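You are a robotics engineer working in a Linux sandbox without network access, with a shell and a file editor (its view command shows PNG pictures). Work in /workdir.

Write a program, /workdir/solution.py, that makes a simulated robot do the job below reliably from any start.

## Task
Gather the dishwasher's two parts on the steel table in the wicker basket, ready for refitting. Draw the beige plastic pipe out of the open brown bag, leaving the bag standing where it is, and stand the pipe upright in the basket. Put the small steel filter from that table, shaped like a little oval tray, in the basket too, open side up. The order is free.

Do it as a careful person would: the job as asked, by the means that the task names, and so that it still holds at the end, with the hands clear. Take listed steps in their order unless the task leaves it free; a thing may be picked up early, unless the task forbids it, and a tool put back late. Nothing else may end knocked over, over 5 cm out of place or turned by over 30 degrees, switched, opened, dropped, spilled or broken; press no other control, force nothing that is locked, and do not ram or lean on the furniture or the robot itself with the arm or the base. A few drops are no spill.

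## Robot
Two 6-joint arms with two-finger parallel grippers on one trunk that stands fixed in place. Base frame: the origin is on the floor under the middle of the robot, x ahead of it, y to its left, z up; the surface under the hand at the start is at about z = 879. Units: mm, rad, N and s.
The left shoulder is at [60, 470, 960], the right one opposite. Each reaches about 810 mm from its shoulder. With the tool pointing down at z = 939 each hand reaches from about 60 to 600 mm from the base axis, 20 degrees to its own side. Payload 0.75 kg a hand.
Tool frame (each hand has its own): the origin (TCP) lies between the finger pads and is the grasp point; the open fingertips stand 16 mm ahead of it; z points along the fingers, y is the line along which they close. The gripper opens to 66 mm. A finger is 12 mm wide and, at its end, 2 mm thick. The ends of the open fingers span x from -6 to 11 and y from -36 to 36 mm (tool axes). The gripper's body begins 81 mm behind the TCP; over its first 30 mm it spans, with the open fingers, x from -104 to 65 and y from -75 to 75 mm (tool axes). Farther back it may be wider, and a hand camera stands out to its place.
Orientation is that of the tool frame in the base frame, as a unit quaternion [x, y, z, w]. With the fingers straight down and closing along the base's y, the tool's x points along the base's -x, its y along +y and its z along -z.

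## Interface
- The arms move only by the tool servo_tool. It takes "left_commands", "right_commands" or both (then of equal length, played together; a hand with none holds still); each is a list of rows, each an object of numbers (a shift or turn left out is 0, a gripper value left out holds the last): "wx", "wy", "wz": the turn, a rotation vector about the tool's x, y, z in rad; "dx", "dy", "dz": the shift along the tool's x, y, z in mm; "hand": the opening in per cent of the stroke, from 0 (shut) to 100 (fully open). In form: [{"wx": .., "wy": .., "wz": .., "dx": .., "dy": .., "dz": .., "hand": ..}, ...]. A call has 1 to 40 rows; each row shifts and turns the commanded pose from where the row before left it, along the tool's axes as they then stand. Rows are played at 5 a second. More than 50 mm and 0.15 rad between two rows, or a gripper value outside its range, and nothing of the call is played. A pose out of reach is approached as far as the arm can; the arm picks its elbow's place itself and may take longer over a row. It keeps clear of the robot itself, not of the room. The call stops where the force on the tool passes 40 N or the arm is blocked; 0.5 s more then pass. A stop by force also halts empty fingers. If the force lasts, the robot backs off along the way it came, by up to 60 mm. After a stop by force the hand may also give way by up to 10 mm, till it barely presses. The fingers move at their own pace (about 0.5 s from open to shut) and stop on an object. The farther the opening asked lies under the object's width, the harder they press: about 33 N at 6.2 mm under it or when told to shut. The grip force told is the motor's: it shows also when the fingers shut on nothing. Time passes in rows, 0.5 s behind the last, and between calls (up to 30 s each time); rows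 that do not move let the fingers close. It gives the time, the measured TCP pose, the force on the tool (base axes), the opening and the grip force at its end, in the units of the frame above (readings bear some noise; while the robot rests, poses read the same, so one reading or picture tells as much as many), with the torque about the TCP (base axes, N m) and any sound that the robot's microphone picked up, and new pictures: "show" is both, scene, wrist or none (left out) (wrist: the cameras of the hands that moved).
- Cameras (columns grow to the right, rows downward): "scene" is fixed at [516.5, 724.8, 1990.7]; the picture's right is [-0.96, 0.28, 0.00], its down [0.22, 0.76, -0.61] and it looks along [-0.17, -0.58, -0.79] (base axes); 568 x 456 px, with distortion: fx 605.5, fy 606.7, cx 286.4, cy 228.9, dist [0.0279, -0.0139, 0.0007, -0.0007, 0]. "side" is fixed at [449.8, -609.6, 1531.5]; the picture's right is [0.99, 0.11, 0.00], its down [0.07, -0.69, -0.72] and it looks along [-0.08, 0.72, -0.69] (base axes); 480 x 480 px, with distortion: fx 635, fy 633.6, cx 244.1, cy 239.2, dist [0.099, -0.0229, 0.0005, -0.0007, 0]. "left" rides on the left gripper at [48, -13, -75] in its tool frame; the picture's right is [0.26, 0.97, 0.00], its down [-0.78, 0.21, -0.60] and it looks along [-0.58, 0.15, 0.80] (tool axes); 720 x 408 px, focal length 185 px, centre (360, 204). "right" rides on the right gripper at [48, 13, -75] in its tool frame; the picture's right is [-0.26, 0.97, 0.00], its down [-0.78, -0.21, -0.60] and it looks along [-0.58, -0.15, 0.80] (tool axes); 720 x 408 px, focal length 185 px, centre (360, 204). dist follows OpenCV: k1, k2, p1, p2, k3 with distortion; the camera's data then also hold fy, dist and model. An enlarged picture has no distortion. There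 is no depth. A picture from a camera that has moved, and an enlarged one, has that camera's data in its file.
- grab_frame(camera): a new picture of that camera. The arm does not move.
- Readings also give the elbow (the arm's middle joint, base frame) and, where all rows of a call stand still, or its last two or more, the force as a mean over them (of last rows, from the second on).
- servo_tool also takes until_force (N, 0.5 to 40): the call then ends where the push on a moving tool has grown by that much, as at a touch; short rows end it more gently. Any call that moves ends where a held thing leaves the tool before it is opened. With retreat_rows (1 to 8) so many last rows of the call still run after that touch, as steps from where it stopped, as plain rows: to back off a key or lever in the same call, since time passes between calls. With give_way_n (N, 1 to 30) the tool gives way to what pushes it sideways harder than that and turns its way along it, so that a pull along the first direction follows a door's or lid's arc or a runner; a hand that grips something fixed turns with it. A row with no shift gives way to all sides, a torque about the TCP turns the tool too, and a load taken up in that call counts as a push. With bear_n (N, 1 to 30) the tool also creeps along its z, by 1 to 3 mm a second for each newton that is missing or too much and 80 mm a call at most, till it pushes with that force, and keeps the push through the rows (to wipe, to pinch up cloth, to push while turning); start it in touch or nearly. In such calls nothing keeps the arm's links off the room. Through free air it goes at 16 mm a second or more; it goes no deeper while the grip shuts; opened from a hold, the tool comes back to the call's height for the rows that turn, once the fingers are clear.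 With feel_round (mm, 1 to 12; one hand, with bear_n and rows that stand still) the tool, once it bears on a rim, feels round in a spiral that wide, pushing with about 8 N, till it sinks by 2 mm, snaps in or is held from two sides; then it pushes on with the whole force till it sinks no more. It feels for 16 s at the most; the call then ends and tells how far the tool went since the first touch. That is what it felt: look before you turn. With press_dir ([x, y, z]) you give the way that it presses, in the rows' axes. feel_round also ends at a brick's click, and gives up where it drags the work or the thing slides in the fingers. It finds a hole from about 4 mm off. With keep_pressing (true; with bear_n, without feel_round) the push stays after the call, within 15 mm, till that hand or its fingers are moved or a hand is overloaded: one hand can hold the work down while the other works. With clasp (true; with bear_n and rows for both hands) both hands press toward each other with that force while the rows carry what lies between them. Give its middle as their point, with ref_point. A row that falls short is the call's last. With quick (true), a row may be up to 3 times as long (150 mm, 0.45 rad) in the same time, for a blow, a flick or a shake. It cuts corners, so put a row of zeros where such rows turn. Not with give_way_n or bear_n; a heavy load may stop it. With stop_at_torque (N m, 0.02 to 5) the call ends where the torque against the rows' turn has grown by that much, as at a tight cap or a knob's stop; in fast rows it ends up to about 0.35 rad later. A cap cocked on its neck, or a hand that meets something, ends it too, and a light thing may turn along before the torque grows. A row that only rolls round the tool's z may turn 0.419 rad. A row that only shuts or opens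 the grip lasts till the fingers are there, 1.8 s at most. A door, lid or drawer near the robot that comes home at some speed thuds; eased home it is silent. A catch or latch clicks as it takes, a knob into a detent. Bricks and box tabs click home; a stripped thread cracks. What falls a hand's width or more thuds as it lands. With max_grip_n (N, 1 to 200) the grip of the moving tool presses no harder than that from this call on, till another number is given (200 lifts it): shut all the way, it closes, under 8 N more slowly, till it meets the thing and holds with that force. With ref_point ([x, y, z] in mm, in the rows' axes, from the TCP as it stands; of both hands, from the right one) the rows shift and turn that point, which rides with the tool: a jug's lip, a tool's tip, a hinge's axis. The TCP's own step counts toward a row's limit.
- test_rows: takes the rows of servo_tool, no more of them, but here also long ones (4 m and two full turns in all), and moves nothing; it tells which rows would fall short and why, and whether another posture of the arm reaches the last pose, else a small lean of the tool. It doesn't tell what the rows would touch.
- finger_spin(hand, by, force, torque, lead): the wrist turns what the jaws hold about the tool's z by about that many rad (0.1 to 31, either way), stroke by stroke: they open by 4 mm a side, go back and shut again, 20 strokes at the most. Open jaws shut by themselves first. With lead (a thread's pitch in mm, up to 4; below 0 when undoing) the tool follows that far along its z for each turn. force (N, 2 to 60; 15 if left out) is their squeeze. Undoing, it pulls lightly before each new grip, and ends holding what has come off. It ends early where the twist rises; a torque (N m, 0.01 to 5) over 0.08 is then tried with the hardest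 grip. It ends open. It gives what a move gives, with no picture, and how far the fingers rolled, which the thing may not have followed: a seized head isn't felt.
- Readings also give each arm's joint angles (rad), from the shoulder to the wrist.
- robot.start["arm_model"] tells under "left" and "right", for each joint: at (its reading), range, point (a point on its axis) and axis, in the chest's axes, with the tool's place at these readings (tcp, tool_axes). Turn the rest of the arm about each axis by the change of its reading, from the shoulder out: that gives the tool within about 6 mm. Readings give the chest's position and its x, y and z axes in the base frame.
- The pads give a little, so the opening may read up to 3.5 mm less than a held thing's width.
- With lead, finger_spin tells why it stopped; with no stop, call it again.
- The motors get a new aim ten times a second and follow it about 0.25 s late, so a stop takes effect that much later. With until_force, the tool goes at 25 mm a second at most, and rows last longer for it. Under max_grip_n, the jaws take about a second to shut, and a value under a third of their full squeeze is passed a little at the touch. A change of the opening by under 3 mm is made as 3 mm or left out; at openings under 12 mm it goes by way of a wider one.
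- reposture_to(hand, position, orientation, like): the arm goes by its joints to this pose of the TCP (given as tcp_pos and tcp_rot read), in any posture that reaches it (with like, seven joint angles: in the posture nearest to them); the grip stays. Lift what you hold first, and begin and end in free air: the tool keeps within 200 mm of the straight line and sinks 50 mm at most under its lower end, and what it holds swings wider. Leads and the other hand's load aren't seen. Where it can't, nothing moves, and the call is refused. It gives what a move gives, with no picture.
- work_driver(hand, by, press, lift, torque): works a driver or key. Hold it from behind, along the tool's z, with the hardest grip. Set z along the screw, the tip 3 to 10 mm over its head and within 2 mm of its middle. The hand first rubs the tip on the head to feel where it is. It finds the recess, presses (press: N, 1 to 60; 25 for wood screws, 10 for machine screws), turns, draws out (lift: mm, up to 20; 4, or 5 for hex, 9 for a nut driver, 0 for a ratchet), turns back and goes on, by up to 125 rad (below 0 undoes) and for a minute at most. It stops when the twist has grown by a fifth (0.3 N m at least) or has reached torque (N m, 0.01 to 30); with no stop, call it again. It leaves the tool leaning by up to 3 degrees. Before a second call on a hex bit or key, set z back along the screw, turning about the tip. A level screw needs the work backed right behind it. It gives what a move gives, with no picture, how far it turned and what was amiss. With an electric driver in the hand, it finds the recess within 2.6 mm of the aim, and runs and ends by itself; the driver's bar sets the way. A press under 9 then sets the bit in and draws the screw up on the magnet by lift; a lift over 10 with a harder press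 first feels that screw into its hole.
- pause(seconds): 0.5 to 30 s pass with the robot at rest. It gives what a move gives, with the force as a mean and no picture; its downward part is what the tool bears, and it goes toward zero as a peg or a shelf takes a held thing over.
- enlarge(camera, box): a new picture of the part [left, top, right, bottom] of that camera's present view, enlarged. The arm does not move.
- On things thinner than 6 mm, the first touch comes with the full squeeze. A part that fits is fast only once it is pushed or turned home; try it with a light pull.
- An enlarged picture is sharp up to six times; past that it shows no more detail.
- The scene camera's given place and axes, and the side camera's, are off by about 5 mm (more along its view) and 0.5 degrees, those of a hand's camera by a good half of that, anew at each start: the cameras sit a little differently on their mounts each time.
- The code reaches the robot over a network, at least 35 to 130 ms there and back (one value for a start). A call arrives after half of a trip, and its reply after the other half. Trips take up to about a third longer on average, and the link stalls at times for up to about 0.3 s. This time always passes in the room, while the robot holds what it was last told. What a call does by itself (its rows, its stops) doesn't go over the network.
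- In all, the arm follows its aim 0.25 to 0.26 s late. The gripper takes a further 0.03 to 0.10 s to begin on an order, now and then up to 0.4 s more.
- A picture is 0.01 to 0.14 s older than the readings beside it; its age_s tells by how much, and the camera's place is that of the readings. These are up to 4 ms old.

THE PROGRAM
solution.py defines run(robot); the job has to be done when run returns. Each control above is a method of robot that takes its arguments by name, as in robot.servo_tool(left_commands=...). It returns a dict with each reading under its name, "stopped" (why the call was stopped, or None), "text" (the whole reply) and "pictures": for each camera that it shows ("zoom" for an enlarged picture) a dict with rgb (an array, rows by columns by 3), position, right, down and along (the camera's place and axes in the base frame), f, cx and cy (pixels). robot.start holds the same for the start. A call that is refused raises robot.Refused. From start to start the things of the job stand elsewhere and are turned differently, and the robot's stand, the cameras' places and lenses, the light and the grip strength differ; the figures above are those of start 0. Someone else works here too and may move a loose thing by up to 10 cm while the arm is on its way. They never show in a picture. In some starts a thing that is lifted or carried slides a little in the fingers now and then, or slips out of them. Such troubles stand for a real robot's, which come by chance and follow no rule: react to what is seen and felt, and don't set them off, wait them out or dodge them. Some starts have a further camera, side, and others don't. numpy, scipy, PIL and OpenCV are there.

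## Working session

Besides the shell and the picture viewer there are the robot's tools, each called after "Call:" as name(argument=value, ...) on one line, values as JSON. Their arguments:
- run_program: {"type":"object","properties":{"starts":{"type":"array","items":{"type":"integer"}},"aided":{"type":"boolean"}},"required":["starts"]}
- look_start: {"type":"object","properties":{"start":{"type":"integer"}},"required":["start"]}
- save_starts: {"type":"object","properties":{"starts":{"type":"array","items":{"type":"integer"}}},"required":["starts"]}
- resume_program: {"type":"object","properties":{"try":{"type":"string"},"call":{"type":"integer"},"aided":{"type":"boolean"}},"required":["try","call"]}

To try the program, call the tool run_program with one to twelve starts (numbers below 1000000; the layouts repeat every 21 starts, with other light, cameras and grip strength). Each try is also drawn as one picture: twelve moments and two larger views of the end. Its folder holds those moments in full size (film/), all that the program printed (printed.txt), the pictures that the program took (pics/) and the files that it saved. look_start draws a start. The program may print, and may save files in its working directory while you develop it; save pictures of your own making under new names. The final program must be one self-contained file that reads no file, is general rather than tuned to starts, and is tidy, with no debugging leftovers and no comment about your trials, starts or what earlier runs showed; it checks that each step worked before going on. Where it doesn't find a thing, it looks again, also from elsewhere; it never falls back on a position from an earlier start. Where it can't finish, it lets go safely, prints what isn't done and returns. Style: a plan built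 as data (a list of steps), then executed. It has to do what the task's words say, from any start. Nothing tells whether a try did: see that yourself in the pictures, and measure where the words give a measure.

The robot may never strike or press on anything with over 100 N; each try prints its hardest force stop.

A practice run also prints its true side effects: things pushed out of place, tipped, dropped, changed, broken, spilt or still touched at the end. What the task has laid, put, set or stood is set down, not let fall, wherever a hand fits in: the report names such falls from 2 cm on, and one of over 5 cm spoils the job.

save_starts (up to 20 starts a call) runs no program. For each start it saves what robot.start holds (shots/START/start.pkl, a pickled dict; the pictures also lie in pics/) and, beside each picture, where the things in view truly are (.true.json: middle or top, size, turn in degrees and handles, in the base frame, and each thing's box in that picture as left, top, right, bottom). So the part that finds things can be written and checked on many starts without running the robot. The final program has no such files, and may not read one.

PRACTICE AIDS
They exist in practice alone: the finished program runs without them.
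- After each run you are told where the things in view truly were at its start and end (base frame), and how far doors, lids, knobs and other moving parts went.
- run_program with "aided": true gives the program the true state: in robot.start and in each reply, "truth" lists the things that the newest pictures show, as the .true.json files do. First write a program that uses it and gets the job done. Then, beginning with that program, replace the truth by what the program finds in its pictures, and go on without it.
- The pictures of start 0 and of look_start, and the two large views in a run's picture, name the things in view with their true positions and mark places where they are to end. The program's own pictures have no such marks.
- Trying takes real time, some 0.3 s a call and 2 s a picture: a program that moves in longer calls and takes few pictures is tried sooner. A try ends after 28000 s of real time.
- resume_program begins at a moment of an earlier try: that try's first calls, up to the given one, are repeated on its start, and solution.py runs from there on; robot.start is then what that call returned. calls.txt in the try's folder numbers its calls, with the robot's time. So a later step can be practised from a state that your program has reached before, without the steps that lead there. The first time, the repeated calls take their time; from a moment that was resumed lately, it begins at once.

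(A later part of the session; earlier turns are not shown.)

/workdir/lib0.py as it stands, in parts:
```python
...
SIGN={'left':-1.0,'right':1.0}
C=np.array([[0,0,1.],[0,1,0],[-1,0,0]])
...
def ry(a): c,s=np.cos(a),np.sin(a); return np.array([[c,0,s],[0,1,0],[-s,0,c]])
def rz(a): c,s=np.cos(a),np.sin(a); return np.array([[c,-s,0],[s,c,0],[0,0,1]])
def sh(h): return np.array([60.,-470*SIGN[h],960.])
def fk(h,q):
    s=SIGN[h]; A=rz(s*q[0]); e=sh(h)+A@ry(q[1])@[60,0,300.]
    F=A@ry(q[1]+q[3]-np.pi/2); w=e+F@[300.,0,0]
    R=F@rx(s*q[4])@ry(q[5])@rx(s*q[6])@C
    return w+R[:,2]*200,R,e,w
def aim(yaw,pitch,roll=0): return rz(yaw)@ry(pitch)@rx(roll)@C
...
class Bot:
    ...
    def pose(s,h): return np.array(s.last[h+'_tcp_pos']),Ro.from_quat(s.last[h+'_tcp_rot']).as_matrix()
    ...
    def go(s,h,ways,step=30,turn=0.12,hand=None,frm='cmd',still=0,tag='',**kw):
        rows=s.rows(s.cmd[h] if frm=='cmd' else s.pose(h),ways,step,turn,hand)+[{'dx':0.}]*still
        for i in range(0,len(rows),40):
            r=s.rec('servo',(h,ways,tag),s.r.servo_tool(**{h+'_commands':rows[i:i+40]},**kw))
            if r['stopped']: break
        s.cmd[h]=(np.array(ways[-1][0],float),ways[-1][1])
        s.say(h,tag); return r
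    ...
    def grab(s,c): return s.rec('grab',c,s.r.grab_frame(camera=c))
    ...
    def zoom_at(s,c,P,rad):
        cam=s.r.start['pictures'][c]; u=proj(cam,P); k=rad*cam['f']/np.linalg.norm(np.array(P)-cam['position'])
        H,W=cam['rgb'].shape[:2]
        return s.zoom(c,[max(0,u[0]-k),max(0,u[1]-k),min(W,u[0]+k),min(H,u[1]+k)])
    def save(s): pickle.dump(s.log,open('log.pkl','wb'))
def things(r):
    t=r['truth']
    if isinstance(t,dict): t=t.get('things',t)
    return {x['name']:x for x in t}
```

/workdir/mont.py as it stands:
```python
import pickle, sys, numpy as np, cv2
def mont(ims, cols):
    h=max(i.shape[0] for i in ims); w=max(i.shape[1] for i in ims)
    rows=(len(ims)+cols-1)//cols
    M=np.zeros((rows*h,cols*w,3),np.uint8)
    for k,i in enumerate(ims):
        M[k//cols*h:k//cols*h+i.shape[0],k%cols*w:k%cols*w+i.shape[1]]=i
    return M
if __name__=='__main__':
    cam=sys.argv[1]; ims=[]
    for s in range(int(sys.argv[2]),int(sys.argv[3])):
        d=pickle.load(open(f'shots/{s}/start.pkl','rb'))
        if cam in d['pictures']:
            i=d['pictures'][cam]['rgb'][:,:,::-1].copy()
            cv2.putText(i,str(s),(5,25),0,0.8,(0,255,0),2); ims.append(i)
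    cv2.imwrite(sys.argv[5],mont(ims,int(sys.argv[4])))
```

Call:
run_program(starts=[8], aided=true)

```text
start 8: the program ran to its end; ended at 23 s after 25 calls; force stops 0; side effects: none; picture: runs/003_start8/film.png
truly, at the start (base frame, mm): dishwasher overflow pipe middle [467.0, -100.0, 968.0], turned 180.0 degrees; bread basket middle [507.0, 45.0, 911.0], turned -178.0 degrees; dishwasher filter middle [542.0, 244.0, 895.0], turned -34.0 degrees; bag of sugar middle [467.0, -100.0, 948.0], turned 180.0 degrees; long steel pan middle [550.0, 418.0, 929.0], turned 180.0 degrees
truly, at the end (base frame, mm): dishwasher overflow pipe middle [467.0, -100.0, 968.0], turned 180.0 degrees; bread basket middle [507.0, 45.0, 911.0], turned -178.0 degrees; dishwasher filter middle [608.0, 213.0, 895.0], turned -33.0 degrees; bag of sugar middle [467.0, -100.0, 948.0], turned 180.0 degrees; long steel pan middle [550.0, 418.0, 929.0], turned 180.0 degrees; soup spoon middle [500.0, 538.0, 884.0], turned 180.0 degrees; fork middle [500.0, 588.0, 884.0], turned 180.0 degrees; dessert plate middle [925.0, 408.0, 923.0], turned -123.0 degrees; dessert plate middle [926.0, 407.0, 914.0], turned -91.0 degrees; dessert plate middle [925.0, 408.0, 906.0], turned 176.0 degrees; dessert plate middle [925.0, 408.0, 897.0], turned -134.0 degrees; dessert plate middle [926.0, 408.0, 888.0], turned 38.0 degrees
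truly, parts that move: spoon drawer slides from 0 (shut) to 384 (open) mm: 0 at the start, 0 to 0 on the way, 0 at the end; ramekin drawer slides from 0 (shut) to 384 (open) mm: 0 at the start, 0 to 0 on the way, 0 at the end
bow: [166.9, -273.1, 1167.1]
left joints allow a turn about the tool's z of: [3.84, -2.094]
chest position: [-0.0, -0.0, 959.9]
chest axes: [[1.0, 0.0, 0.0], [0.0, 1.0, 0.0], [0.0, 0.0, 1.0]]
zero left t 2.4 p [ 294.5  198.2 1140.7] err [0.1 0.1 0.1] rot [0. 0. 0.] F [-1.5, 2.3, -4.2] w 66.0 0.0 q [ 0.86  0.04  0.    1.24 -0.    1.86  0.86] None
a left t 3.6 p [ 341.9  247.4 1141.1] err [-2.5 -0.7  0.5] rot [-0.11  0.   -0.11] F [2.0, -1.6, 3.7] w 66.0 0.0 q [ 0.67  0.04  0.    1.24 -0.    1.86  0.67] None
zero left t 4.4 p [ 342.3  247.9 1141. ] err [-2.1 -0.2  0.4] rot [-0.11  0.    0.  ] F [0.8, -2.3, 3.8] w 66.0 0.0 q [ 0.67  0.04  0.    1.24 -0.    1.86  0.66] None
zero left t 5.3 p [ 342.3  247.9 1140.9] err [-2.1 -0.2  0.3] rot [-0.11  0.    0.  ] F [0.8, -2.0, 3.2] w 66.0 0.1 q [ 0.67  0.04  0.    1.24 -0.    1.86  0.66] None
b left t 6.3 p [ 345.8  245.5 1086.2] err [ 1.4 -2.6 -4.4] rot [0.69 0.92 0.  ] F [12.6, -11.4, 8.2] w 66.0 0.0 q [ 0.67  0.04  0.    1.44 -0.    1.7   0.66] None
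zero left t 7.2 p [ 345.7  245.7 1085.3] err [ 1.3 -2.4 -5.3] rot [0.57 0.8  0.  ] F [13.2, -10.8, 7.9] w 66.0 0.0 q [ 0.67  0.04  0.    1.44 -0.    1.69  0.66] None
a left t 8.2 p [ 342.3  248.6 1140.6] err [-2.1  0.5  0. ] rot [-0.23 -0.23 -0.  ] F [-12.6, 7.5, -12.0] w 66.0 0.1 q [ 0.67  0.04  0.    1.25 -0.    1.85  0.66] None
home left t 9.5 p [ 294.9  199.4 1141.6] err [0.5 1.3 1. ] rot [-0.11 -0.23 -0.  ] F [-3.3, 5.5, -4.7] w 66.0 0.2 q [ 0.86  0.04  0.    1.25 -0.    1.86  0.85] None
over left t 12.0 p [ 537.2  244.6 1044.8] err [-4.8  0.6 -0.2] rot [0.02 0.69 0.4 ] F [-17.3, 8.0, -6.4] w 66.0 0.1 q [0.44 0.42 0.   1.05 0.   1.41 0.01] None
over left t 13.2 p [542.7 242.5 970.7] err [ 0.7 -1.5  5.7] rot [-0.43 -0.28  0.35] F [2.9, -1.7, 6.7] w 66.0 0.1 q [0.44 0.44 0.   1.27 0.01 1.15 0.  ] None
over left t 15.4 p [542.4 242.4 968.4] err [ 0.4 -1.6  3.4] rot [-0.32 -0.08 -0.1 ] F [2.0, -1.0, 4.7] w 0.0 20.2 q [ 0.44  0.45  0.    1.28  0.01  1.15 -0.01] None
over left t 18.0 p [542.5 242.9 968.2] err [ 0.5 -1.1  3.2] rot [-0.3  -0.08 -0.21] F [2.3, 0.2, 1.5] w 26.0 0.1 q [ 0.44  0.45  0.    1.28  0.    1.15 -0.  ] None
pre right t 21.9 p [ 384.4 -155.6 1099.5] err [-8.61 11.67 -0.5 ] rot [-3.09  7.81 -3.4 ] F [6.5, 12.5, -0.6] w 66.0 0.1 q [ 0.83 -0.26  0.    2.2  -2.09  0.15  2.19] None
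pre right t 23.1 p [ 397.3 -142.4 1049.4] err [-17.9    4.69   9.4 ] rot [-2.11  7.33 -3.21] F [0.3, -0.7, 6.9] w 66.0 0.1 q [ 0.83 -0.11  0.    2.25 -2.73  0.32  2.85] None
```

```bash
cd /workdir; ls runs/003_start8 runs/003_start8/pics; head -c 2500 runs/003_start8/printed.txt; cat runs/003_start8/calls.txt | cut -c1-200
```

```text
runs/003_start8:
calls.txt
film
film.png
log.pkl
pics
printed.txt
solution.py

runs/003_start8/pics:
000_left.json
000_left.png
000_right.json
000_right.png
000_scene.json
000_scene.png
000_side.json
000_side.png
001_zoom.json
001_zoom.png
002_zoom.json
002_zoom.png
003_zoom.json
003_zoom.png
004_zoom.json
004_zoom.png
005_zoom.json
005_zoom.png
006_zoom.json
006_zoom.png
017_left.json
017_left.png
019_left.json
019_left.png
019_scene.json
019_scene.png
020_zoom.json
020_zoom.png
021_left.json
021_left.png
022_left.json
022_left.png
023_side.json
023_side.png
024_right.json
024_right.png
024_scene.json
024_scene.png
025_right.json
025_right.png
025_scene.json
025_scene.png
026_zoom.json
026_zoom.png
027_zoom.json
027_zoom.png
<class 'list'> ['Refused', 'start']
dict_keys(['stopped', 'text', '5.64 times; it has an f, cx and cy of its own', 'truth', 'pictures']) 5.64 times; it has an f, cx and cy of its own {'position': array([ 689.9,  474.6, 1705.2]), 'right': array([-0.8,  0.6,  0. ]), 'down': array([ 0.5 ,  0.67, -0.55]), 'along': array([-0.33, -0.44, -0.83]), 'f': 2804.0, 'cx': 356.3, 'cy': -512.4, 'age_s': 0.075, 'rgb': (453, 568, 3)}
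dict_keys(['stopped', 'text', '8.60 times; it has an f, cx and cy of its own', 'truth', 'pictures']) 8.60 times; it has an f, cx and cy of its own {'position': array([ 615. ,  995. , 2299.6]), 'right': array([-0.98,  0.19,  0.  ]), 'down': array([ 0.15,  0.78, -0.61]), 'along': array([-0.12, -0.6 , -0.79]), 'f': 5458.0, 'cx': 497.8, 'cy': -650.9, 'age_s': 0.057, 'rgb': (480, 480, 3)}
zero left t 1.6 p [ 294.5  198.3 1140.6] err [0.1 0.2 0. ] rot [ 0.   -0.    0.11] F [-1.3, 3.5, -3.0] w 66.0 0.1 q [ 0.86  0.04  0.    1.24 -0.    1.86  0.86] None
time: 1.6
left_tcp_pos: [294.5, 198.3, 1140.6]
left_tcp_rot: [0.0, 1.0, 0.004, -0.003]
left_wrist_force: [-1.3, 3.5, -3.0]
left_mean force: [-1.79, 3.44, -2.84]
left_torque: [-0.17, 0.02, -0.03]
left_width: 66.0
left_grasp_force: 0.1
left_joint angles: [0.86, 0.044, 0.0, 1.244, -0.002, 1.862, 0.859]
left_elbow: [108.0, 415.1, 1257.0]
right_tcp_pos: [284.8, -57.8, 1136.9]
right_tcp_rot: [0.0, 1.0, -0.007, -0.003]
right_wrist_force: [5.9, 10.6, 7.4]
right_mean force: [6.03, 10.07, 7.53]
right_torque: [-0.31, 0.23, 0.08]
right_width: 66.0
right_grasp_force: 0.2
right_joint angles: [1.072, 0.63, 0.0, 0.342, -0.003, 2.185, 1.07]
right_elbow: [166.9, -273.1, 1167.1]
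left joints allow a turn about the tool's z of: [3.84, -2.094]
chest position: [-0.0, -0.0, 959.9]
chest axes: [[1.0, 0.0, 0.0], [0.0, 1.0, 0.0], [0.0, 0.0, 1.0]]
zero left t 2.4 p [ 294.5  198.2 1140.7] err [0.1 0.1 0.1] rot [0. 0. 0.] F [-1.5, 2.3, -4.2] w 66.0 0.0 q [ 0.86  0.04  0.    1.24 -0.    1.86  0.86] None
a left t 3.6 p [ 341.9  247.4 1141.1] err [-2.5 -0.7  0.5] rot [-0.11  0.   -0.11] F [2.0, -1.6, 3.7] w 66.0 0.0 q [ 0.67  0.04  0.    1.24 -0.    1.86  0.67] None
zero left t 4.4 p [ 342.3  247.9 1141. ] err [-2.1 -0.2  0.4] rot [-0.11  0.    0.  ] F [0.8, -2.3, 3.8] w 66.0 0.0 q [ 0.67  0.04  0.    1.24 -0.    1.86  0.66] None
zero left t 5.3 p [ 342.3  247.9 1140.9] err [-2.1 -0.2  0.3] rot [-0.11  0.    0.  ] F [0.8, -2.0, 3.2] w 66.0 0.1 q [ 0.67  0.04  0.    1.24 -0.    1.86  0.66] None
b left t 6.3 p [ 345.8  245.5 1086.2] err 1 0.1 s enlarge
2 0.2 s enlarge
3 0.4 s enlarge
4 0.5 s enlarge
5 0.6 s enlarge
6 0.7 s enlarge
7 1.6 s servo_tool
8 2.4 s servo_tool
9 3.6 s servo_tool
10 4.4 s servo_tool
11 5.3 s servo_tool
12 6.3 s servo_tool
13 7.2 s servo_tool
14 8.2 s servo_tool
15 9.5 s servo_tool
16 12.0 s servo_tool
17 13.2 s servo_tool
18 13.3 s enlarge
19 15.4 s servo_tool
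20 18.0 s servo_tool
21 18.2 s grab_frame
22 21.9 s servo_tool
23 23.1 s servo_tool
24 23.3 s enlarge
25 23.4 s enlarge
```

View /workdir/runs/003_start8/film.png

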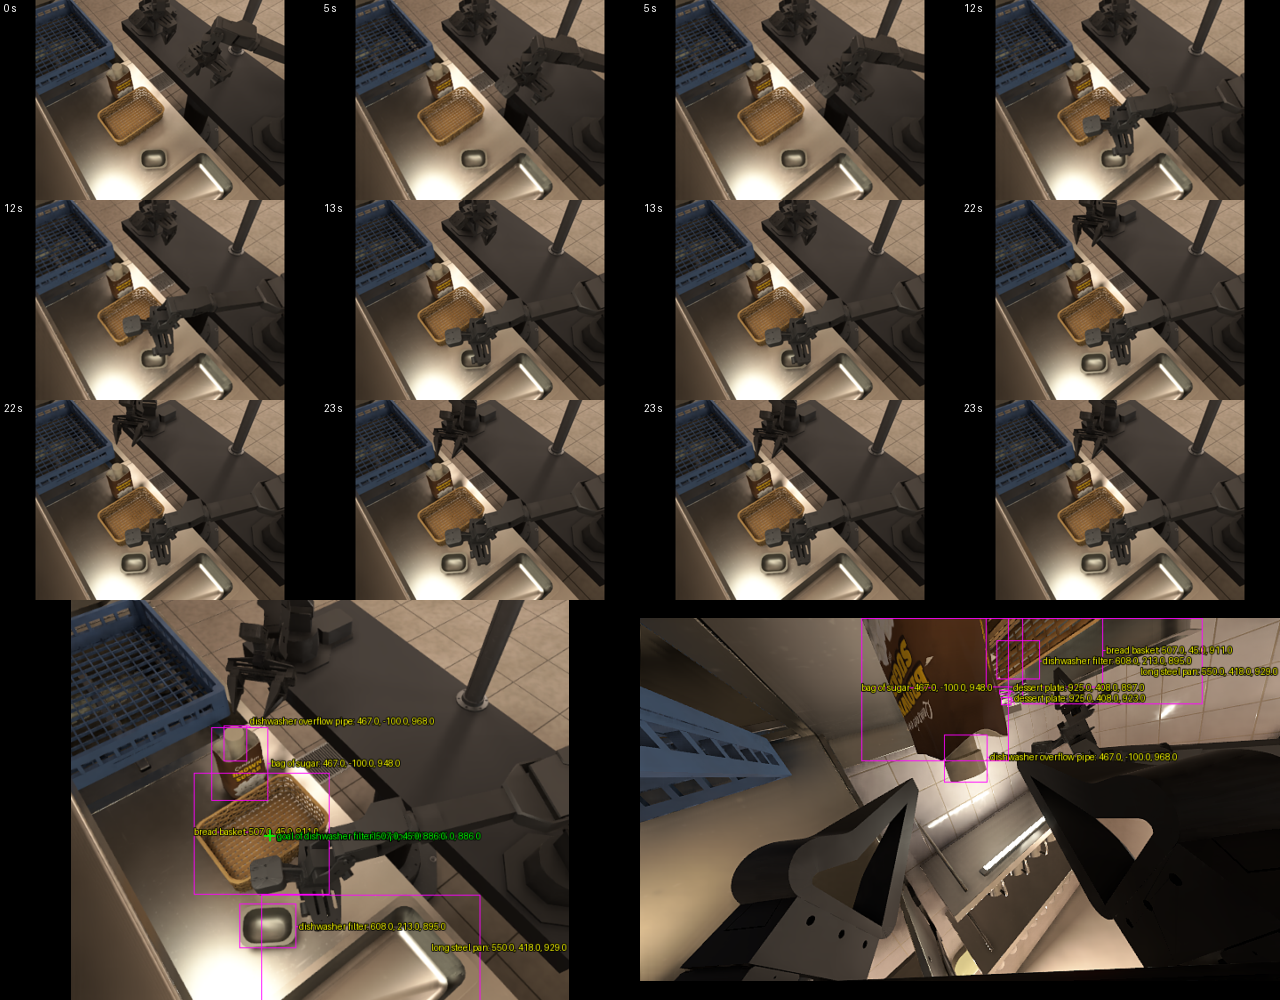

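```bash
cd /workdir; cat > show.py <<'E'
import sys, cv2, numpy as np
from mont import mont
cols=int(sys.argv[1]); sc=float(sys.argv[2])
ims=[]
for f in sys.argv[3:]:
    i=cv2.imread(f); i=(255*(i/255.)**0.8).astype(np.uint8)
    i=cv2.resize(i,None,fx=sc,fy=sc,interpolation=cv2.INTER_AREA if sc<1 else cv2.INTER_CUBIC)
    cv2.putText(i,f.split('/')[-1][:-4],(3,14),0,0.5,(0,255,0),1); ims.append(i)
cv2.imwrite('view/a.png',mont(ims,cols))
E
python3 show.py 3 0.9 runs/003_start8/pics/{001_zoom,002_zoom,003_zoom,020_zoom,021_left,022_left,026_zoom,027_zoom,019_left}.png
```

```text
(no output)
```

View /workdir/view/a.png

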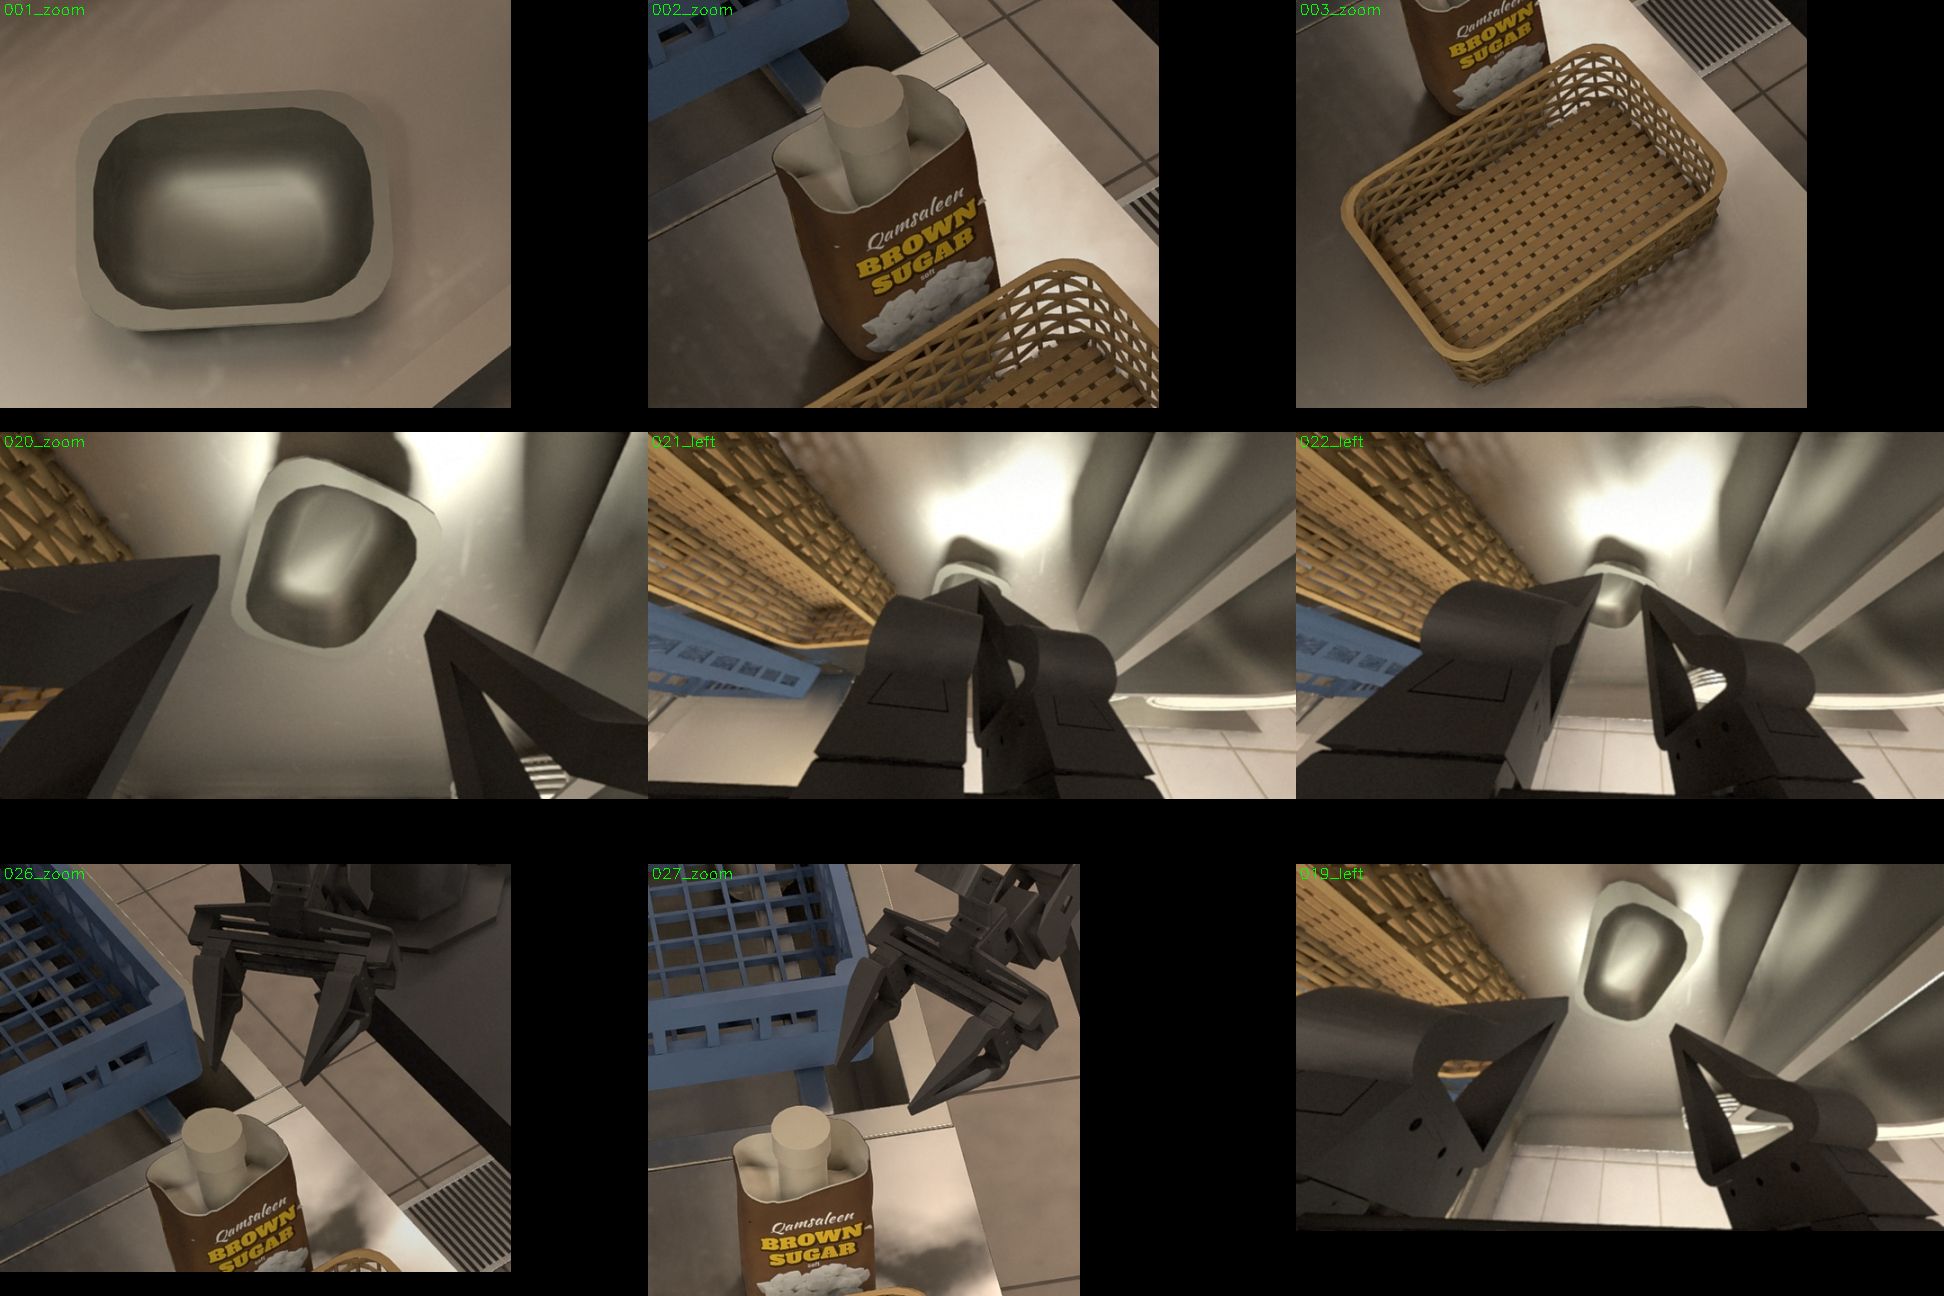

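```bash
cd /workdir; cat >> lib0.py <<'E'
LO=np.array([-3.05,-1.81,0,0.035,-3.05,-1.83,-3.05]);HI=np.array([3.05,1.22,0,3.1,3.05,2.19,3.05])
def ik(h,p,R,like=None):
    s=SIGN[h]; w=np.asarray(p)-200*R[:,2]-sh(h); az=np.arctan2(w[1],w[0]); r=np.hypot(w[0],w[1]); d=np.hypot(r,w[2]); L=np.hypot(60,300)
    if d>L+300-0.5: return None
    el=np.arctan2(w[2],r)+np.arccos((L*L+d*d-300**2)/(2*L*d))
    q1=np.pi/2-el-np.arctan2(60,300)
    fp=-np.arctan2(w[2]-L*np.sin(el),r-L*np.cos(el))
    M=(rz(az)@ry(fp)).T@R@C.T
    best=None
    for sg in (1,-1):
        q5=sg*np.arccos(np.clip(M[0,0],-1,1))
        if abs(np.sin(q5))<1e-4: a=0 if like is None else s*like[4]; b=np.arctan2(M[2,1],M[1,1])-a
        else: a=np.arctan2(sg*M[1,0],-sg*M[2,0]); b=np.arctan2(sg*M[0,1],sg*M[0,2])
        q=np.array([s*az,q1,0,fp-q1+np.pi/2,s*a,q5,s*b])
        c=np.abs(q-(like if like is not None else np.r_[q[:4],0,q[5],0])).sum()
        if best is None or c<best[0]: best=(c,q)
    return best[1]
def jpath(h,qs,n=None):
    out=[]
    for a,b in zip(qs[:-1],qs[1:]):
        a=np.array(a);b=np.array(b)
        k=max(1,int(np.ceil(max(np.abs(b-a).max()/0.08,np.linalg.norm(fk(h,a)[0]-fk(h,b)[0])/25))))
        out+=[fk(h,a+(b-a)*(i+1)/k)[:2] for i in range(k)]
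    return out
def radial(h,p,pitch,roll=0):
    v=np.asarray(p)-sh(h); return np.array(p,float),aim(np.arctan2(v[1],v[0]),pitch,roll)
E
cat > t.py <<'E'
from lib0 import *
for s in (0,3,16):
    d=pickle.load(open(f'shots/{s}/start.pkl','rb'))
    for h in SIGN:
        p,R,e,w=fk(h,d[h+'_joint angles']); print(p-d[h+'_tcp_pos'],np.degrees(Ro.from_matrix(R.T@Ro.from_quat(d[h+'_tcp_rot']).as_matrix()).as_rotvec()),e-d[h+'_elbow'],ik(h,p,R,np.array(d[h+'_joint angles']))-d[h+'_joint angles'])
q=np.array([.3,.2,0,1,.5,-.7,1.2])
for h in SIGN: print(ik(h,*fk(h,q)[:2],q))
E
python3 t.py
cat > e2.py <<'E'
def run(robot):
    b=Bot(robot)
    def tr(n='dishwasher overflow pipe'):
        T=things(b.grab('scene')); 
        for n in ('dishwasher overflow pipe','bag of sugar','bread basket'):
            t=T.get(n)
            if t: print('   TRUE',n,t['centre'],t['yaw'],t['tilt'],t['foot_top_z'])
        return T
    def settle(h,p,R,n=3,**kw):
        for i in range(n):
            mp,mR=b.pose(h); e=p-mp
            if np.linalg.norm(e)<1.5: break
            b.go(h,[(b.cmd[h][0]+e,R@mR.T@b.cmd[h][1])],tag='settle',**kw)
            print('      resid',b.pose(h)[0]-p)
    try:
        T=things(robot.start)
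        P=np.array(T['dishwasher overflow pipe']['centre']);B=np.array(T['bread basket']['centre']); yaw=np.radians(T['bread basket']['yaw'])
        q=np.array(b.last['left_joint angles']); q1=q.copy(); q1[0]=-0.1;q1[6]=0
        b.go('left',jpath('left',[q,q1]),step=50,turn=.15,tag='park')
        h='right'
        q=np.array(b.last[h+'_joint angles'])
        ax=np.array([np.cos(yaw),np.sin(yaw),0]); ax*=np.sign(ax@(sh(h)-B)); D=B+ax*62; D[2]=1042
        G=np.array([P[0],P[1],1040])
        for pitch in np.radians([25,20,15,10,5,0]):
            qs=[ik(h,*radial(h,x,pitch)) for x in (G+[0,0,150],D+[0,0,80])]
            if all(x is not None and x[3]>0.45 for x in qs): break
        print('pitch',np.degrees(pitch),qs)
        u=radial(h,G,0)[1][:,2]
        qpre=ik(h,*radial(h,G-u*80+[0,0,50],pitch))
        # lower the wrist, pull back, swing
        r0=np.hypot(*(fk(h,q)[0]-sh(h))[:2])
        az=q[0]; mid=lambda az,r,z,pt: ik(h,sh(h)*[1,1,0]+[r*np.cos(az),r*np.sin(az),z],aim(az,pt))
        qa=mid(az,r0,1070,0.9); qb=mid(az,400,1090,0.7); qc=mid(qpre[0],400,1090,0.7)
        b.go(h,jpath(h,[q,qa,qb,qc,qpre]),step=50,turn=.15,tag='pre',show='wrist')
        P=np.array(tr()['dishwasher overflow pipe']['centre']); G=np.array([P[0],P[1],1040])
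        g=radial(h,G-u*60+[0,0,15],pitch)
        b.go(h,[g],tag='pre2'); settle(h,*g)
        b.grab('right')
        b.zoom_at('scene',G-u*60,130)
        b.zoom_at('side',G-u*60,130)
        off=b.cmd[h][0]-g[0]
        g=radial(h,G+u*3,pitch)
        b.go(h,[(g[0]+off,g[1])],step=15,tag='in'); settle(h,*g)
        b.grab('right');b.zoom_at('scene',G,110)
        tr()
        b.go(h,[b.cmd[h]],hand=0,still=5,tag='close',max_grip_n=15,show='wrist')
        tr()
        c=b.cmd[h]
        b.go(h,[(c[0]+[0,0,50],c[1])],step=10,tag='lift'); tr()
        b.go(h,[(c[0]+[0,0,100],c[1])],step=10,tag='lift'); tr()
        b.go(h,[(c[0]+[0,0,155],c[1])],step=10,tag='lift',show='wrist'); tr()
        b.zoom_at('scene',G+[0,0,80],150)
        b.zoom_at('side',G+[0,0,80],150)
        ways=[radial(h,G+(D-G)*t+[0,0,155 if t<0.55 else 155-75*(t-.5)/.5],pitch) for t in np.linspace(0.1,1,10)]
        b.go(h,ways,step=25,tag='over',show='wrist'); tr()
        g=radial(h,D+[0,0,20],pitch)
        b.go(h,[g],step=15,tag='down'); settle(h,*g); tr()
        for k in range(7):
            c=b.cmd[h]
            b.go(h,[(c[0]-[0,0,4],c[1])],step=2,still=2,tag='down'); t=things(b.grab('scene'))['dishwasher overflow pipe']; print('    ',t['centre'],t['tilt'],t['foot_top_z'])
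        b.zoom_at('scene',D-[0,0,70],150)
        b.go(h,[b.cmd[h]],hand=68,still=3,tag='open'); tr()
        b.go(h,[b.cmd[h]],hand=100,still=3,tag='open',show='wrist')
        c=b.cmd[h]
        b.go(h,[(c[0]-c[1][:,2]*60+[0,0,10],c[1])],step=15,tag='back',show='both'); tr()
    finally:
        b.save()
E
cat lib0.py e2.py > solution.py
```

```text
[ 0.2  -0.14  0.22] [-0.01 -0.1  -0.04] [-0.26  0.06  0.16] [ 0. -0.  0.  0. -0. -0.  0.]
[0.26 0.58 0.15] [0.06 0.04 0.04] [-0.01  0.91  0.3 ] [ 0.  0.  0. -0.  0.  0.  0.]
[ 0.05 -0.57  0.  ] [-0.12  0.08 -0.06] [ 0.52 -0.06  0.28] [-0. -0.  0.  0. -0. -0. -0.]
[ 0.3   0.18 -0.31] [-0.   -0.03  0.03] [ 0.41 -0.41 -0.08] [ 0. -0.  0.  0.  0. -0.  0.]
[ 0.32 -0.31 -0.38] [ 0.04 -0.13  0.08] [ 0.26 -0.28 -0.13] [ 0. -0.  0.  0. -0. -0.  0.]
[ 0.2   0.3  -0.05] [ 0.   -0.02 -0.07] [-0.23 -0.1   0.36] [ 0. -0.  0.  0.  0.  0.  0.]
[ 0.3  0.2  0.   1.   0.5 -0.7  1.2]
[ 0.3  0.2  0.   1.   0.5 -0.7  1.2]
```

Call:
run_program(starts=[7], aided=true)

```text
start 7: the program ran to its end; ended at 53 s after 55 calls; force stops 0; side effects: dw pipe tipped; sugar bag tipped; sugar bag was pushed out of place; table basket was pushed out of place; dw pipe was dropped, not set down; dishwasher overflow pipe was let fall 5 cm into its place; picture: runs/004_start7/film.png
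truly, at the start (base frame, mm): dishwasher overflow pipe middle [696.0, -100.0, 968.0], turned 180.0 degrees; bread basket middle [651.0, 57.0, 911.0], turned -165.0 degrees; dishwasher filter middle [549.0, 251.0, 895.0], turned -27.0 degrees; wash rack middle [575.0, -564.0, 921.0], turned -90.0 degrees; long steel pan middle [500.0, 418.0, 929.0], turned -180.0 degrees; hood washer spray arm middle [575.0, -564.0, 808.0], turned to 0.0 degrees (shut 0.0, open 360.0); spoon drawer middle [460.0, 48.0, 758.0], slid to 0.0 (shut 0.0, open 384.0)
truly, at the end (base frame, mm): dishwasher overflow pipe middle [574.0, 136.0, 935.0], turned 49.0 degrees; bread basket middle [633.0, 106.0, 911.0], turned -165.0 degrees; dishwasher filter middle [549.0, 251.0, 895.0], turned -27.0 degrees; bag of sugar middle [683.0, -35.0, 941.0], turned -165.0 degrees; long steel pan middle [500.0, 418.0, 929.0], turned -180.0 degrees; soup spoon middle [450.0, 538.0, 884.0], turned -180.0 degrees; fork middle [450.0, 588.0, 884.0], turned 180.0 degrees; soup spoon middle [450.0, 638.0, 884.0], turned -180.0 degrees; spoon drawer middle [460.0, 48.0, 758.0], slid to 0.0 (shut 0.0, open 384.0); fork middle [450.0, 688.0, 884.0], turned 180.0 degrees; ramekin drawer middle [460.0, 488.0, 758.0], slid to 0.0 (shut 0.0, open 384.0); dinner plate middle [800.0, 618.0, 938.0], turned 11.0 degrees; dinner plate middle [800.0, 617.0, 928.0], turned -114.0 degrees; dinner plate middle [800.0, 618.0, 919.0], turned -62.0 degrees; dinner plate middle [801.0, 618.0, 909.0], turned -178.0 degrees; dinner plate middle [800.0, 618.0, 900.0], turned -68.0 degrees
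truly, parts that move: hood washer spray arm turns from 0 (shut) to 360 (open) degrees: 0 at the start, 0 to 0 on the way, 0 at the end; spoon drawer slides from 0 (shut) to 384 (open) mm: 0 at the start, 0 to 0 on the way, 0 at the end; ramekin drawer slides from 0 (shut) to 384 (open) mm: 0 at the start, 0 to 0 on the way, 0 at the end; hood washer power switch turns from 0 (shut) to 50 (open) degrees: -0 at the start, -0 to -0 on the way, -0 at the end
0]
down right t 39.5 p [ 593.    41.5 1057.4] err [-34.05 -17.11 -28.5 ] rot [-4.63  4.97 -0.33] F [1.3, 7.7, 1.3] w 35.1 12.6 q [ 0.77  0.74  0.    1.   -0.41  0.01  0.42] None
     [619.0, 60.0, 1008.0] 36 [922.0, 1094.0]
down right t 41.0 p [ 592.5   41.4 1053.7] err [-34.55 -17.21 -28.2 ] rot [-4.55  5.   -0.25] F [1.5, 7.8, 1.5] w 35.1 13.1 q [ 0.76  0.74  0.    1.01 -0.41  0.    0.41] None
     [619.0, 59.0, 1004.0] 36 [918.0, 1090.0]
down right t 42.4 p [ 592.3   40.4 1050.3] err [-34.75 -18.21 -27.6 ] rot [-4.69  5.13  0.03] F [1.6, 7.9, 3.1] w 35.1 12.7 q [ 0.76  0.74  0.    1.02 -0.39 -0.01  0.4 ] None
     [619.0, 59.0, 1001.0] 36 [915.0, 1087.0]
down right t 43.8 p [ 592.    39.8 1047.6] err [-35.05 -18.81 -26.3 ] rot [-4.55  5.01  0.11] F [2.0, 7.2, 3.2] w 35.1 13.4 q [ 0.76  0.74  0.    1.03 -0.33 -0.02  0.34] None
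     [618.0, 58.0, 998.0] 36 [912.0, 1084.0]
down right t 45.2 p [ 591.7   39.6 1044.6] err [-35.35 -19.01 -25.3 ] rot [-4.41  4.89  0.18] F [0.6, 3.2, 3.7] w 35.1 13.1 q [ 0.76  0.74  0.    1.04 -0.25 -0.03  0.26] None
     [618.0, 58.0, 995.0] 36 [909.0, 1081.0]
down right t 46.6 p [ 591.2   38.4 1040.3] err [-35.85 -20.21 -25.6 ] rot [-4.41  4.89  0.18] F [3.4, 5.7, 4.6] w 35.1 12.9 q [ 0.76  0.74  0.    1.05 -0.15 -0.05  0.16] None
     [618.0, 57.0, 991.0] 36 [905.0, 1077.0]
down right t 48.0 p [ 590.9   38.1 1038.7] err [-36.15 -20.51 -23.2 ] rot [-4.28  4.77  0.11] F [3.2, 4.2, 5.7] w 35.1 13.2 q [ 0.76  0.74  0.    1.06 -0.12 -0.06  0.12] None
     [618.0, 56.0, 990.0] 36 [904.0, 1076.0]
open right t 49.7 p [ 590.7   38.1 1038. ] err [-36.35 -20.51 -23.9 ] rot [-4.14  4.65  0.18] F [4.0, 5.0, 4.7] w 45.2 0.0 q [ 0.76  0.74  0.    1.07 -0.12 -0.07  0.13] None
   TRUE dishwasher overflow pipe [574.0, 136.0, 935.0] 49.0 66 [878.0, 991.0]
   TRUE bag of sugar [683.0, -35.0, 941.0] -165.0 60 [879.0, 1003.0]
   TRUE bread basket [633.0, 106.0, 911.0] -165.0 0 [879.0, 944.0]
open right t 51.5 p [ 590.7   38.2 1037.4] err [-36.35 -20.41 -24.5 ] rot [-4.14  4.65  0.18] F [-0.2, 1.6, 1.9] w 66.1 0.1 q [ 0.76  0.74  0.    1.07 -0.13 -0.07  0.14] None
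back right t 53.0 p [ 551.     1.3 1033.6] err [-32.92 -15.76 -41.85] rot [-5.65  6.24  0.27] F [15.6, 15.2, -2.7] w 66.1 0.0 q [ 0.76  0.55  0.    1.41 -0.07 -0.17  0.07] None
   TRUE dishwasher overflow pipe [574.0, 136.0, 935.0] 49.0 66 [878.0, 991.0]
   TRUE bag of sugar [683.0, -35.0, 941.0] -165.0 60 [879.0, 1003.0]
   TRUE bread basket [633.0, 106.0, 911.0] -165.0 0 [879.0, 944.0]
```

```bash
cd /workdir; grep -v 'TRUE bread' runs/004_start7/printed.txt | sed 's/dishwasher overflow //' | head -52 | cut -c1-220
```

```text
park left t 3.6 p [ 443.8  509.8 1137.4] err [ 1.15  1.03 -2.48] rot [-0.89  0.27  0.09] F [5.2, 0.1, 5.2] w 66.1 0.1 q [-0.11  0.15  0.    1.12  0.01  1.89 -0.01] None
pitch 10.0 [array([ 0.53,  0.78,  0.  ,  0.47,  0.  ,  0.49, -0.  ]), array([ 0.77,  0.71,  0.  ,  0.84,  0.  ,  0.2 , -0.  ])]
pre right t 14.9 p [ 593.1 -157.9 1095.6] err [-33.75 -17.67   5.6 ] rot [-4.33  5.18  0.17] F [-10.9, -9.6, 0.6] w 66.1 0.1 q [ 0.53  0.27  0.    1.57 -0.3   0.02  0.28] None
   TRUE pipe [696.0, -100.0, 968.0] 180.0 0 [882.0, 1054.0]
   TRUE bag of sugar [696.0, -100.0, 948.0] 180.0 0 [879.0, 1017.0]
pre2 right t 16.2 p [ 608.1 -150.5 1058.6] err [-36.04 -20.33   3.6 ] rot [-4.57  4.95  0.51] F [-13.4, -8.2, -0.3] w 66.1 0.0 q [ 0.53  0.36  0.    1.56 -0.05 -0.06  0.02] None
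settle right t 17.2 p [ 644.9 -131.7 1048.9] err [-35.28 -21.86  -2.5 ] rot [-4.32  5.18 -0.25] F [-14.2, -9.4, -0.2] w 66.1 0.1 q [ 0.53  0.51  0.    1.43  0.05 -0.19 -0.05] None
      resid [ 0.76 -1.53 -6.1 ]
settle right t 18.0 p [ 645.5 -129.3 1053.5] err [-33.91 -20.99  -4.  ] rot [-4.02  5.05 -0.38] F [-12.9, -6.0, -0.3] w 66.1 0.0 q [ 0.53  0.52  0.    1.41  0.01 -0.18 -0.01] None
      resid [ 1.36  0.87 -1.5 ]
settle right t 18.9 p [ 644.1 -127.9 1051.3] err [-33.95 -18.71  -7.7 ] rot [-4.28  5.4   0.04] F [-11.9, -6.7, -3.8] w 66.1 0.1 q [ 0.53  0.52  0.    1.41 -0.05 -0.17  0.04] None
      resid [-0.04  2.27 -3.7 ]
in right t 20.6 p [ 697.3 -100.6 1036.4] err [-35.21 -23.09  -7.6 ] rot [-4.27  4.59 -0.11] F [-21.7, -12.7, -2.0] w 66.1 0.1 q [ 0.53  0.75  0.    0.98 -0.04  0.13  0.02] None
settle right t 21.4 p [ 701.6  -97.9 1044.5] err [-32.2 -22.5  -3.1] rot [-4.32  4.49 -0.09] F [3.4, 2.6, 5.7] w 66.1 0.0 q [ 0.53  0.76  0.    1.   -0.02 -0.02  0.02] None
      resid [3.01 0.59 4.5 ]
settle right t 22.2 p [ 698.9  -98.5 1032.1] err [-31.89 -22.51 -11.  ] rot [-4.27  4.93 -0.15] F [9.6, 4.1, 3.8] w 66.1 0.1 q [ 0.53  0.76  0.    1.03  0.04 -0.04 -0.04] None
      resid [ 0.31 -0.01 -7.9 ]
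settle right t 22.9 p [ 698.2  -97.8 1030.4] err [-32.29 -21.82 -20.6 ] rot [-4.61  5.85 -0.3 ] F [-10.7, -5.3, -2.9] w 66.1 0.1 q [ 0.53  0.76  0.    1.03  0.07 -0.03 -0.07] None
      resid [-0.39  0.69 -9.6 ]
   TRUE pipe [696.0, -100.0, 968.0] 180.0 0 [882.0, 1054.0]
   TRUE bag of sugar [696.0, -100.0, 948.0] 180.0 0 [879.0, 1017.0]
close right t 26.1 p [ 698.3  -97.5 1031.6] err [-32.19 -21.52 -19.4 ] rot [-4.58  5.76 -0.32] F [-9.7, -2.8, -0.5] w 36.0 12.7 q [ 0.53  0.76  0.    1.03  0.09 -0.03 -0.09] None
   TRUE pipe [697.0, -102.0, 969.0] -180.0 2 [882.0, 1056.0]
   TRUE bag of sugar [696.0, -100.0, 948.0] 180.0 0 [879.0, 1017.0]
lift right t 27.8 p [ 703.5  -93.1 1077.8] err [-26.99 -17.12 -23.2 ] rot [-4.8   5.96 -0.14] F [-13.1, -9.8, -5.9] w 36.0 13.1 q [ 0.53  0.76  0.    0.87 -0.03  0.13  0.03] None
   TRUE pipe [702.0, -98.0, 1015.0] -180.0 2 [928.0, 1102.0]
   TRUE bag of sugar [696.0, -100.0, 948.0] 180.0 0 [879.0, 1017.0]
lift right t 29.4 p [ 706.6  -90.8 1141.7] err [-23.89 -14.82  -9.3 ] rot [-4.29  5.   -0.25] F [-27.9, -16.9, -9.5] w 36.0 13.5 q [ 0.53  0.81  0.    0.59 -0.01  0.35  0.01] None
   TRUE pipe [706.0, -95.0, 1079.0] -179.0 2 [992.0, 1166.0]
   TRUE bag of sugar [696.0, -100.0, 948.0] 180.0 0 [879.0, 1017.0]
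lift right t 31.3 p [ 710.   -89.2 1161.6] err [-20.49 -13.22 -44.4 ] rot [-4.37  4.98 -0.33] F [9.0, 3.5, 3.5] w 35.4 13.7 q [ 0.53  0.92  0.    0.3  -0.02  0.53  0.01] None
   TRUE pipe [706.0, -92.0, 1099.0] 179.0 4 [1011.0, 1186.0]
   TRUE bag of sugar [696.0, -100.0, 946.0] -180.0 0 [877.0, 1015.0]
over right t 34.2 p [ 562.9   22.9 1072.5] err [-28.21 -18.05 -49.5 ] rot [-5.22  5.67 -0.5 ] F [13.2, 14.1, 2.3] w 35.1 13.0 q [ 0.78  0.59  0.    1.12 -0.13  0.17  0.13] None
   TRUE pipe [584.0, 36.0, 1019.0] -180.0 29 [930.0, 1108.0]
   TRUE bag of sugar [683.0, -35.0, 942.0] -166.0 59 [879.0, 1004.0]
down right t 35.6 p [ 557.6   19.2 1039.8] err [-33.51 -21.75 -22.2 ] rot [-4.49  5.02 -0.1 ] F [1.7, 5.9, 1.3] w 35.1 13.5 q [ 0.78  0.59  0.    1.24 -0.42  0.03  0.43] None
settle right t 36.6 p [ 587.9   42.8 1055.3] err [-36.73 -19.91 -28.9 ] rot [-4.94  5.08  0.15] F [-7.1, -16.5, 4.3] w 35.1 13.1 q [ 0.77  0.73  0.    1.02 -0.46  0.01  0.45] None
      resid [-3.21  1.85 -6.7 ]
settle right t 37.4 p [ 591.9   43.2 1063. ] err [-35.94 -17.66 -27.9 ] rot [-4.73  4.62 -0.04] F [-7.3, -19.7, 3.9] w 35.1 12.9 q [ 0.77  0.74  0.    0.99 -0.45  0.02  0.45] None
      resid [0.79 2.25 1.  ]
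settle right t 38.1 p [ 592.3   43.  1062.4] err [-34.75 -15.61 -27.5 ] rot [-4.19  4.53 -0.28] F [1.5, 2.9, 0.9] w 35.1 13.0 q [ 0.77  0.74  0.    0.99 -0.43  0.02  0.43] None
      resid [1.19 2.05 0.4 ]
   TRUE pipe [620.0, 61.0, 1013.0] 177.0 37 [928.0, 1099.0]
   TRUE bag of sugar [683.0, -35.0, 942.0] -166.0 59 [879.0, 1004.0]
down right t 39.5 p [ 593.    41.5 1057.4] err [-34.05 -17.11 -28.5 ] rot [-4.63  4.97 -0.33] F [1.3, 7.7, 1.3] w 35.1 12.6 q [ 0.77  0.74  0.    1.   -0.41  0.01  0.42] None
     [619.0, 60.0, 1008.0] 36 [922.0, 1094.0]
down right t 41.0 p [ 592.5   41.4 1053.7] err [-34.55 -17.21 -28.2 ] rot [-4.55  5.   -0.25] F [1.5, 7.8, 1.5] w 35.1 13.1 q [ 0.76  0.74  0.    1.01 -0.41  0.    0.41] None
     [619.0, 59.0, 1004.0] 36 [918.0, 1090.0]
down right t 42.4 p [ 592.3   40.4 1050.3] err [-34.75 -18.21 -27.6 ] rot [-4.69  5.13  0.03] F [1.6, 7.9, 3.1] w 35.1 12.7 q [ 0.76  0.74  0.    1.02 -0.39 -0.01  0.4 ] None
     [619.0, 59.0, 1001.0] 36 [915.0, 1087.0]
down right t 43.8 p [ 592.    39.8 1047.6] err [-35.05 -18.81 -26.3 ] rot [-4.55  5.01  0.11] F [2.0, 7.2, 3.2] w 35.1 13.4 q [ 0.76  0.74  0.    1.03 -0.33 -0.02  0.34] None
```

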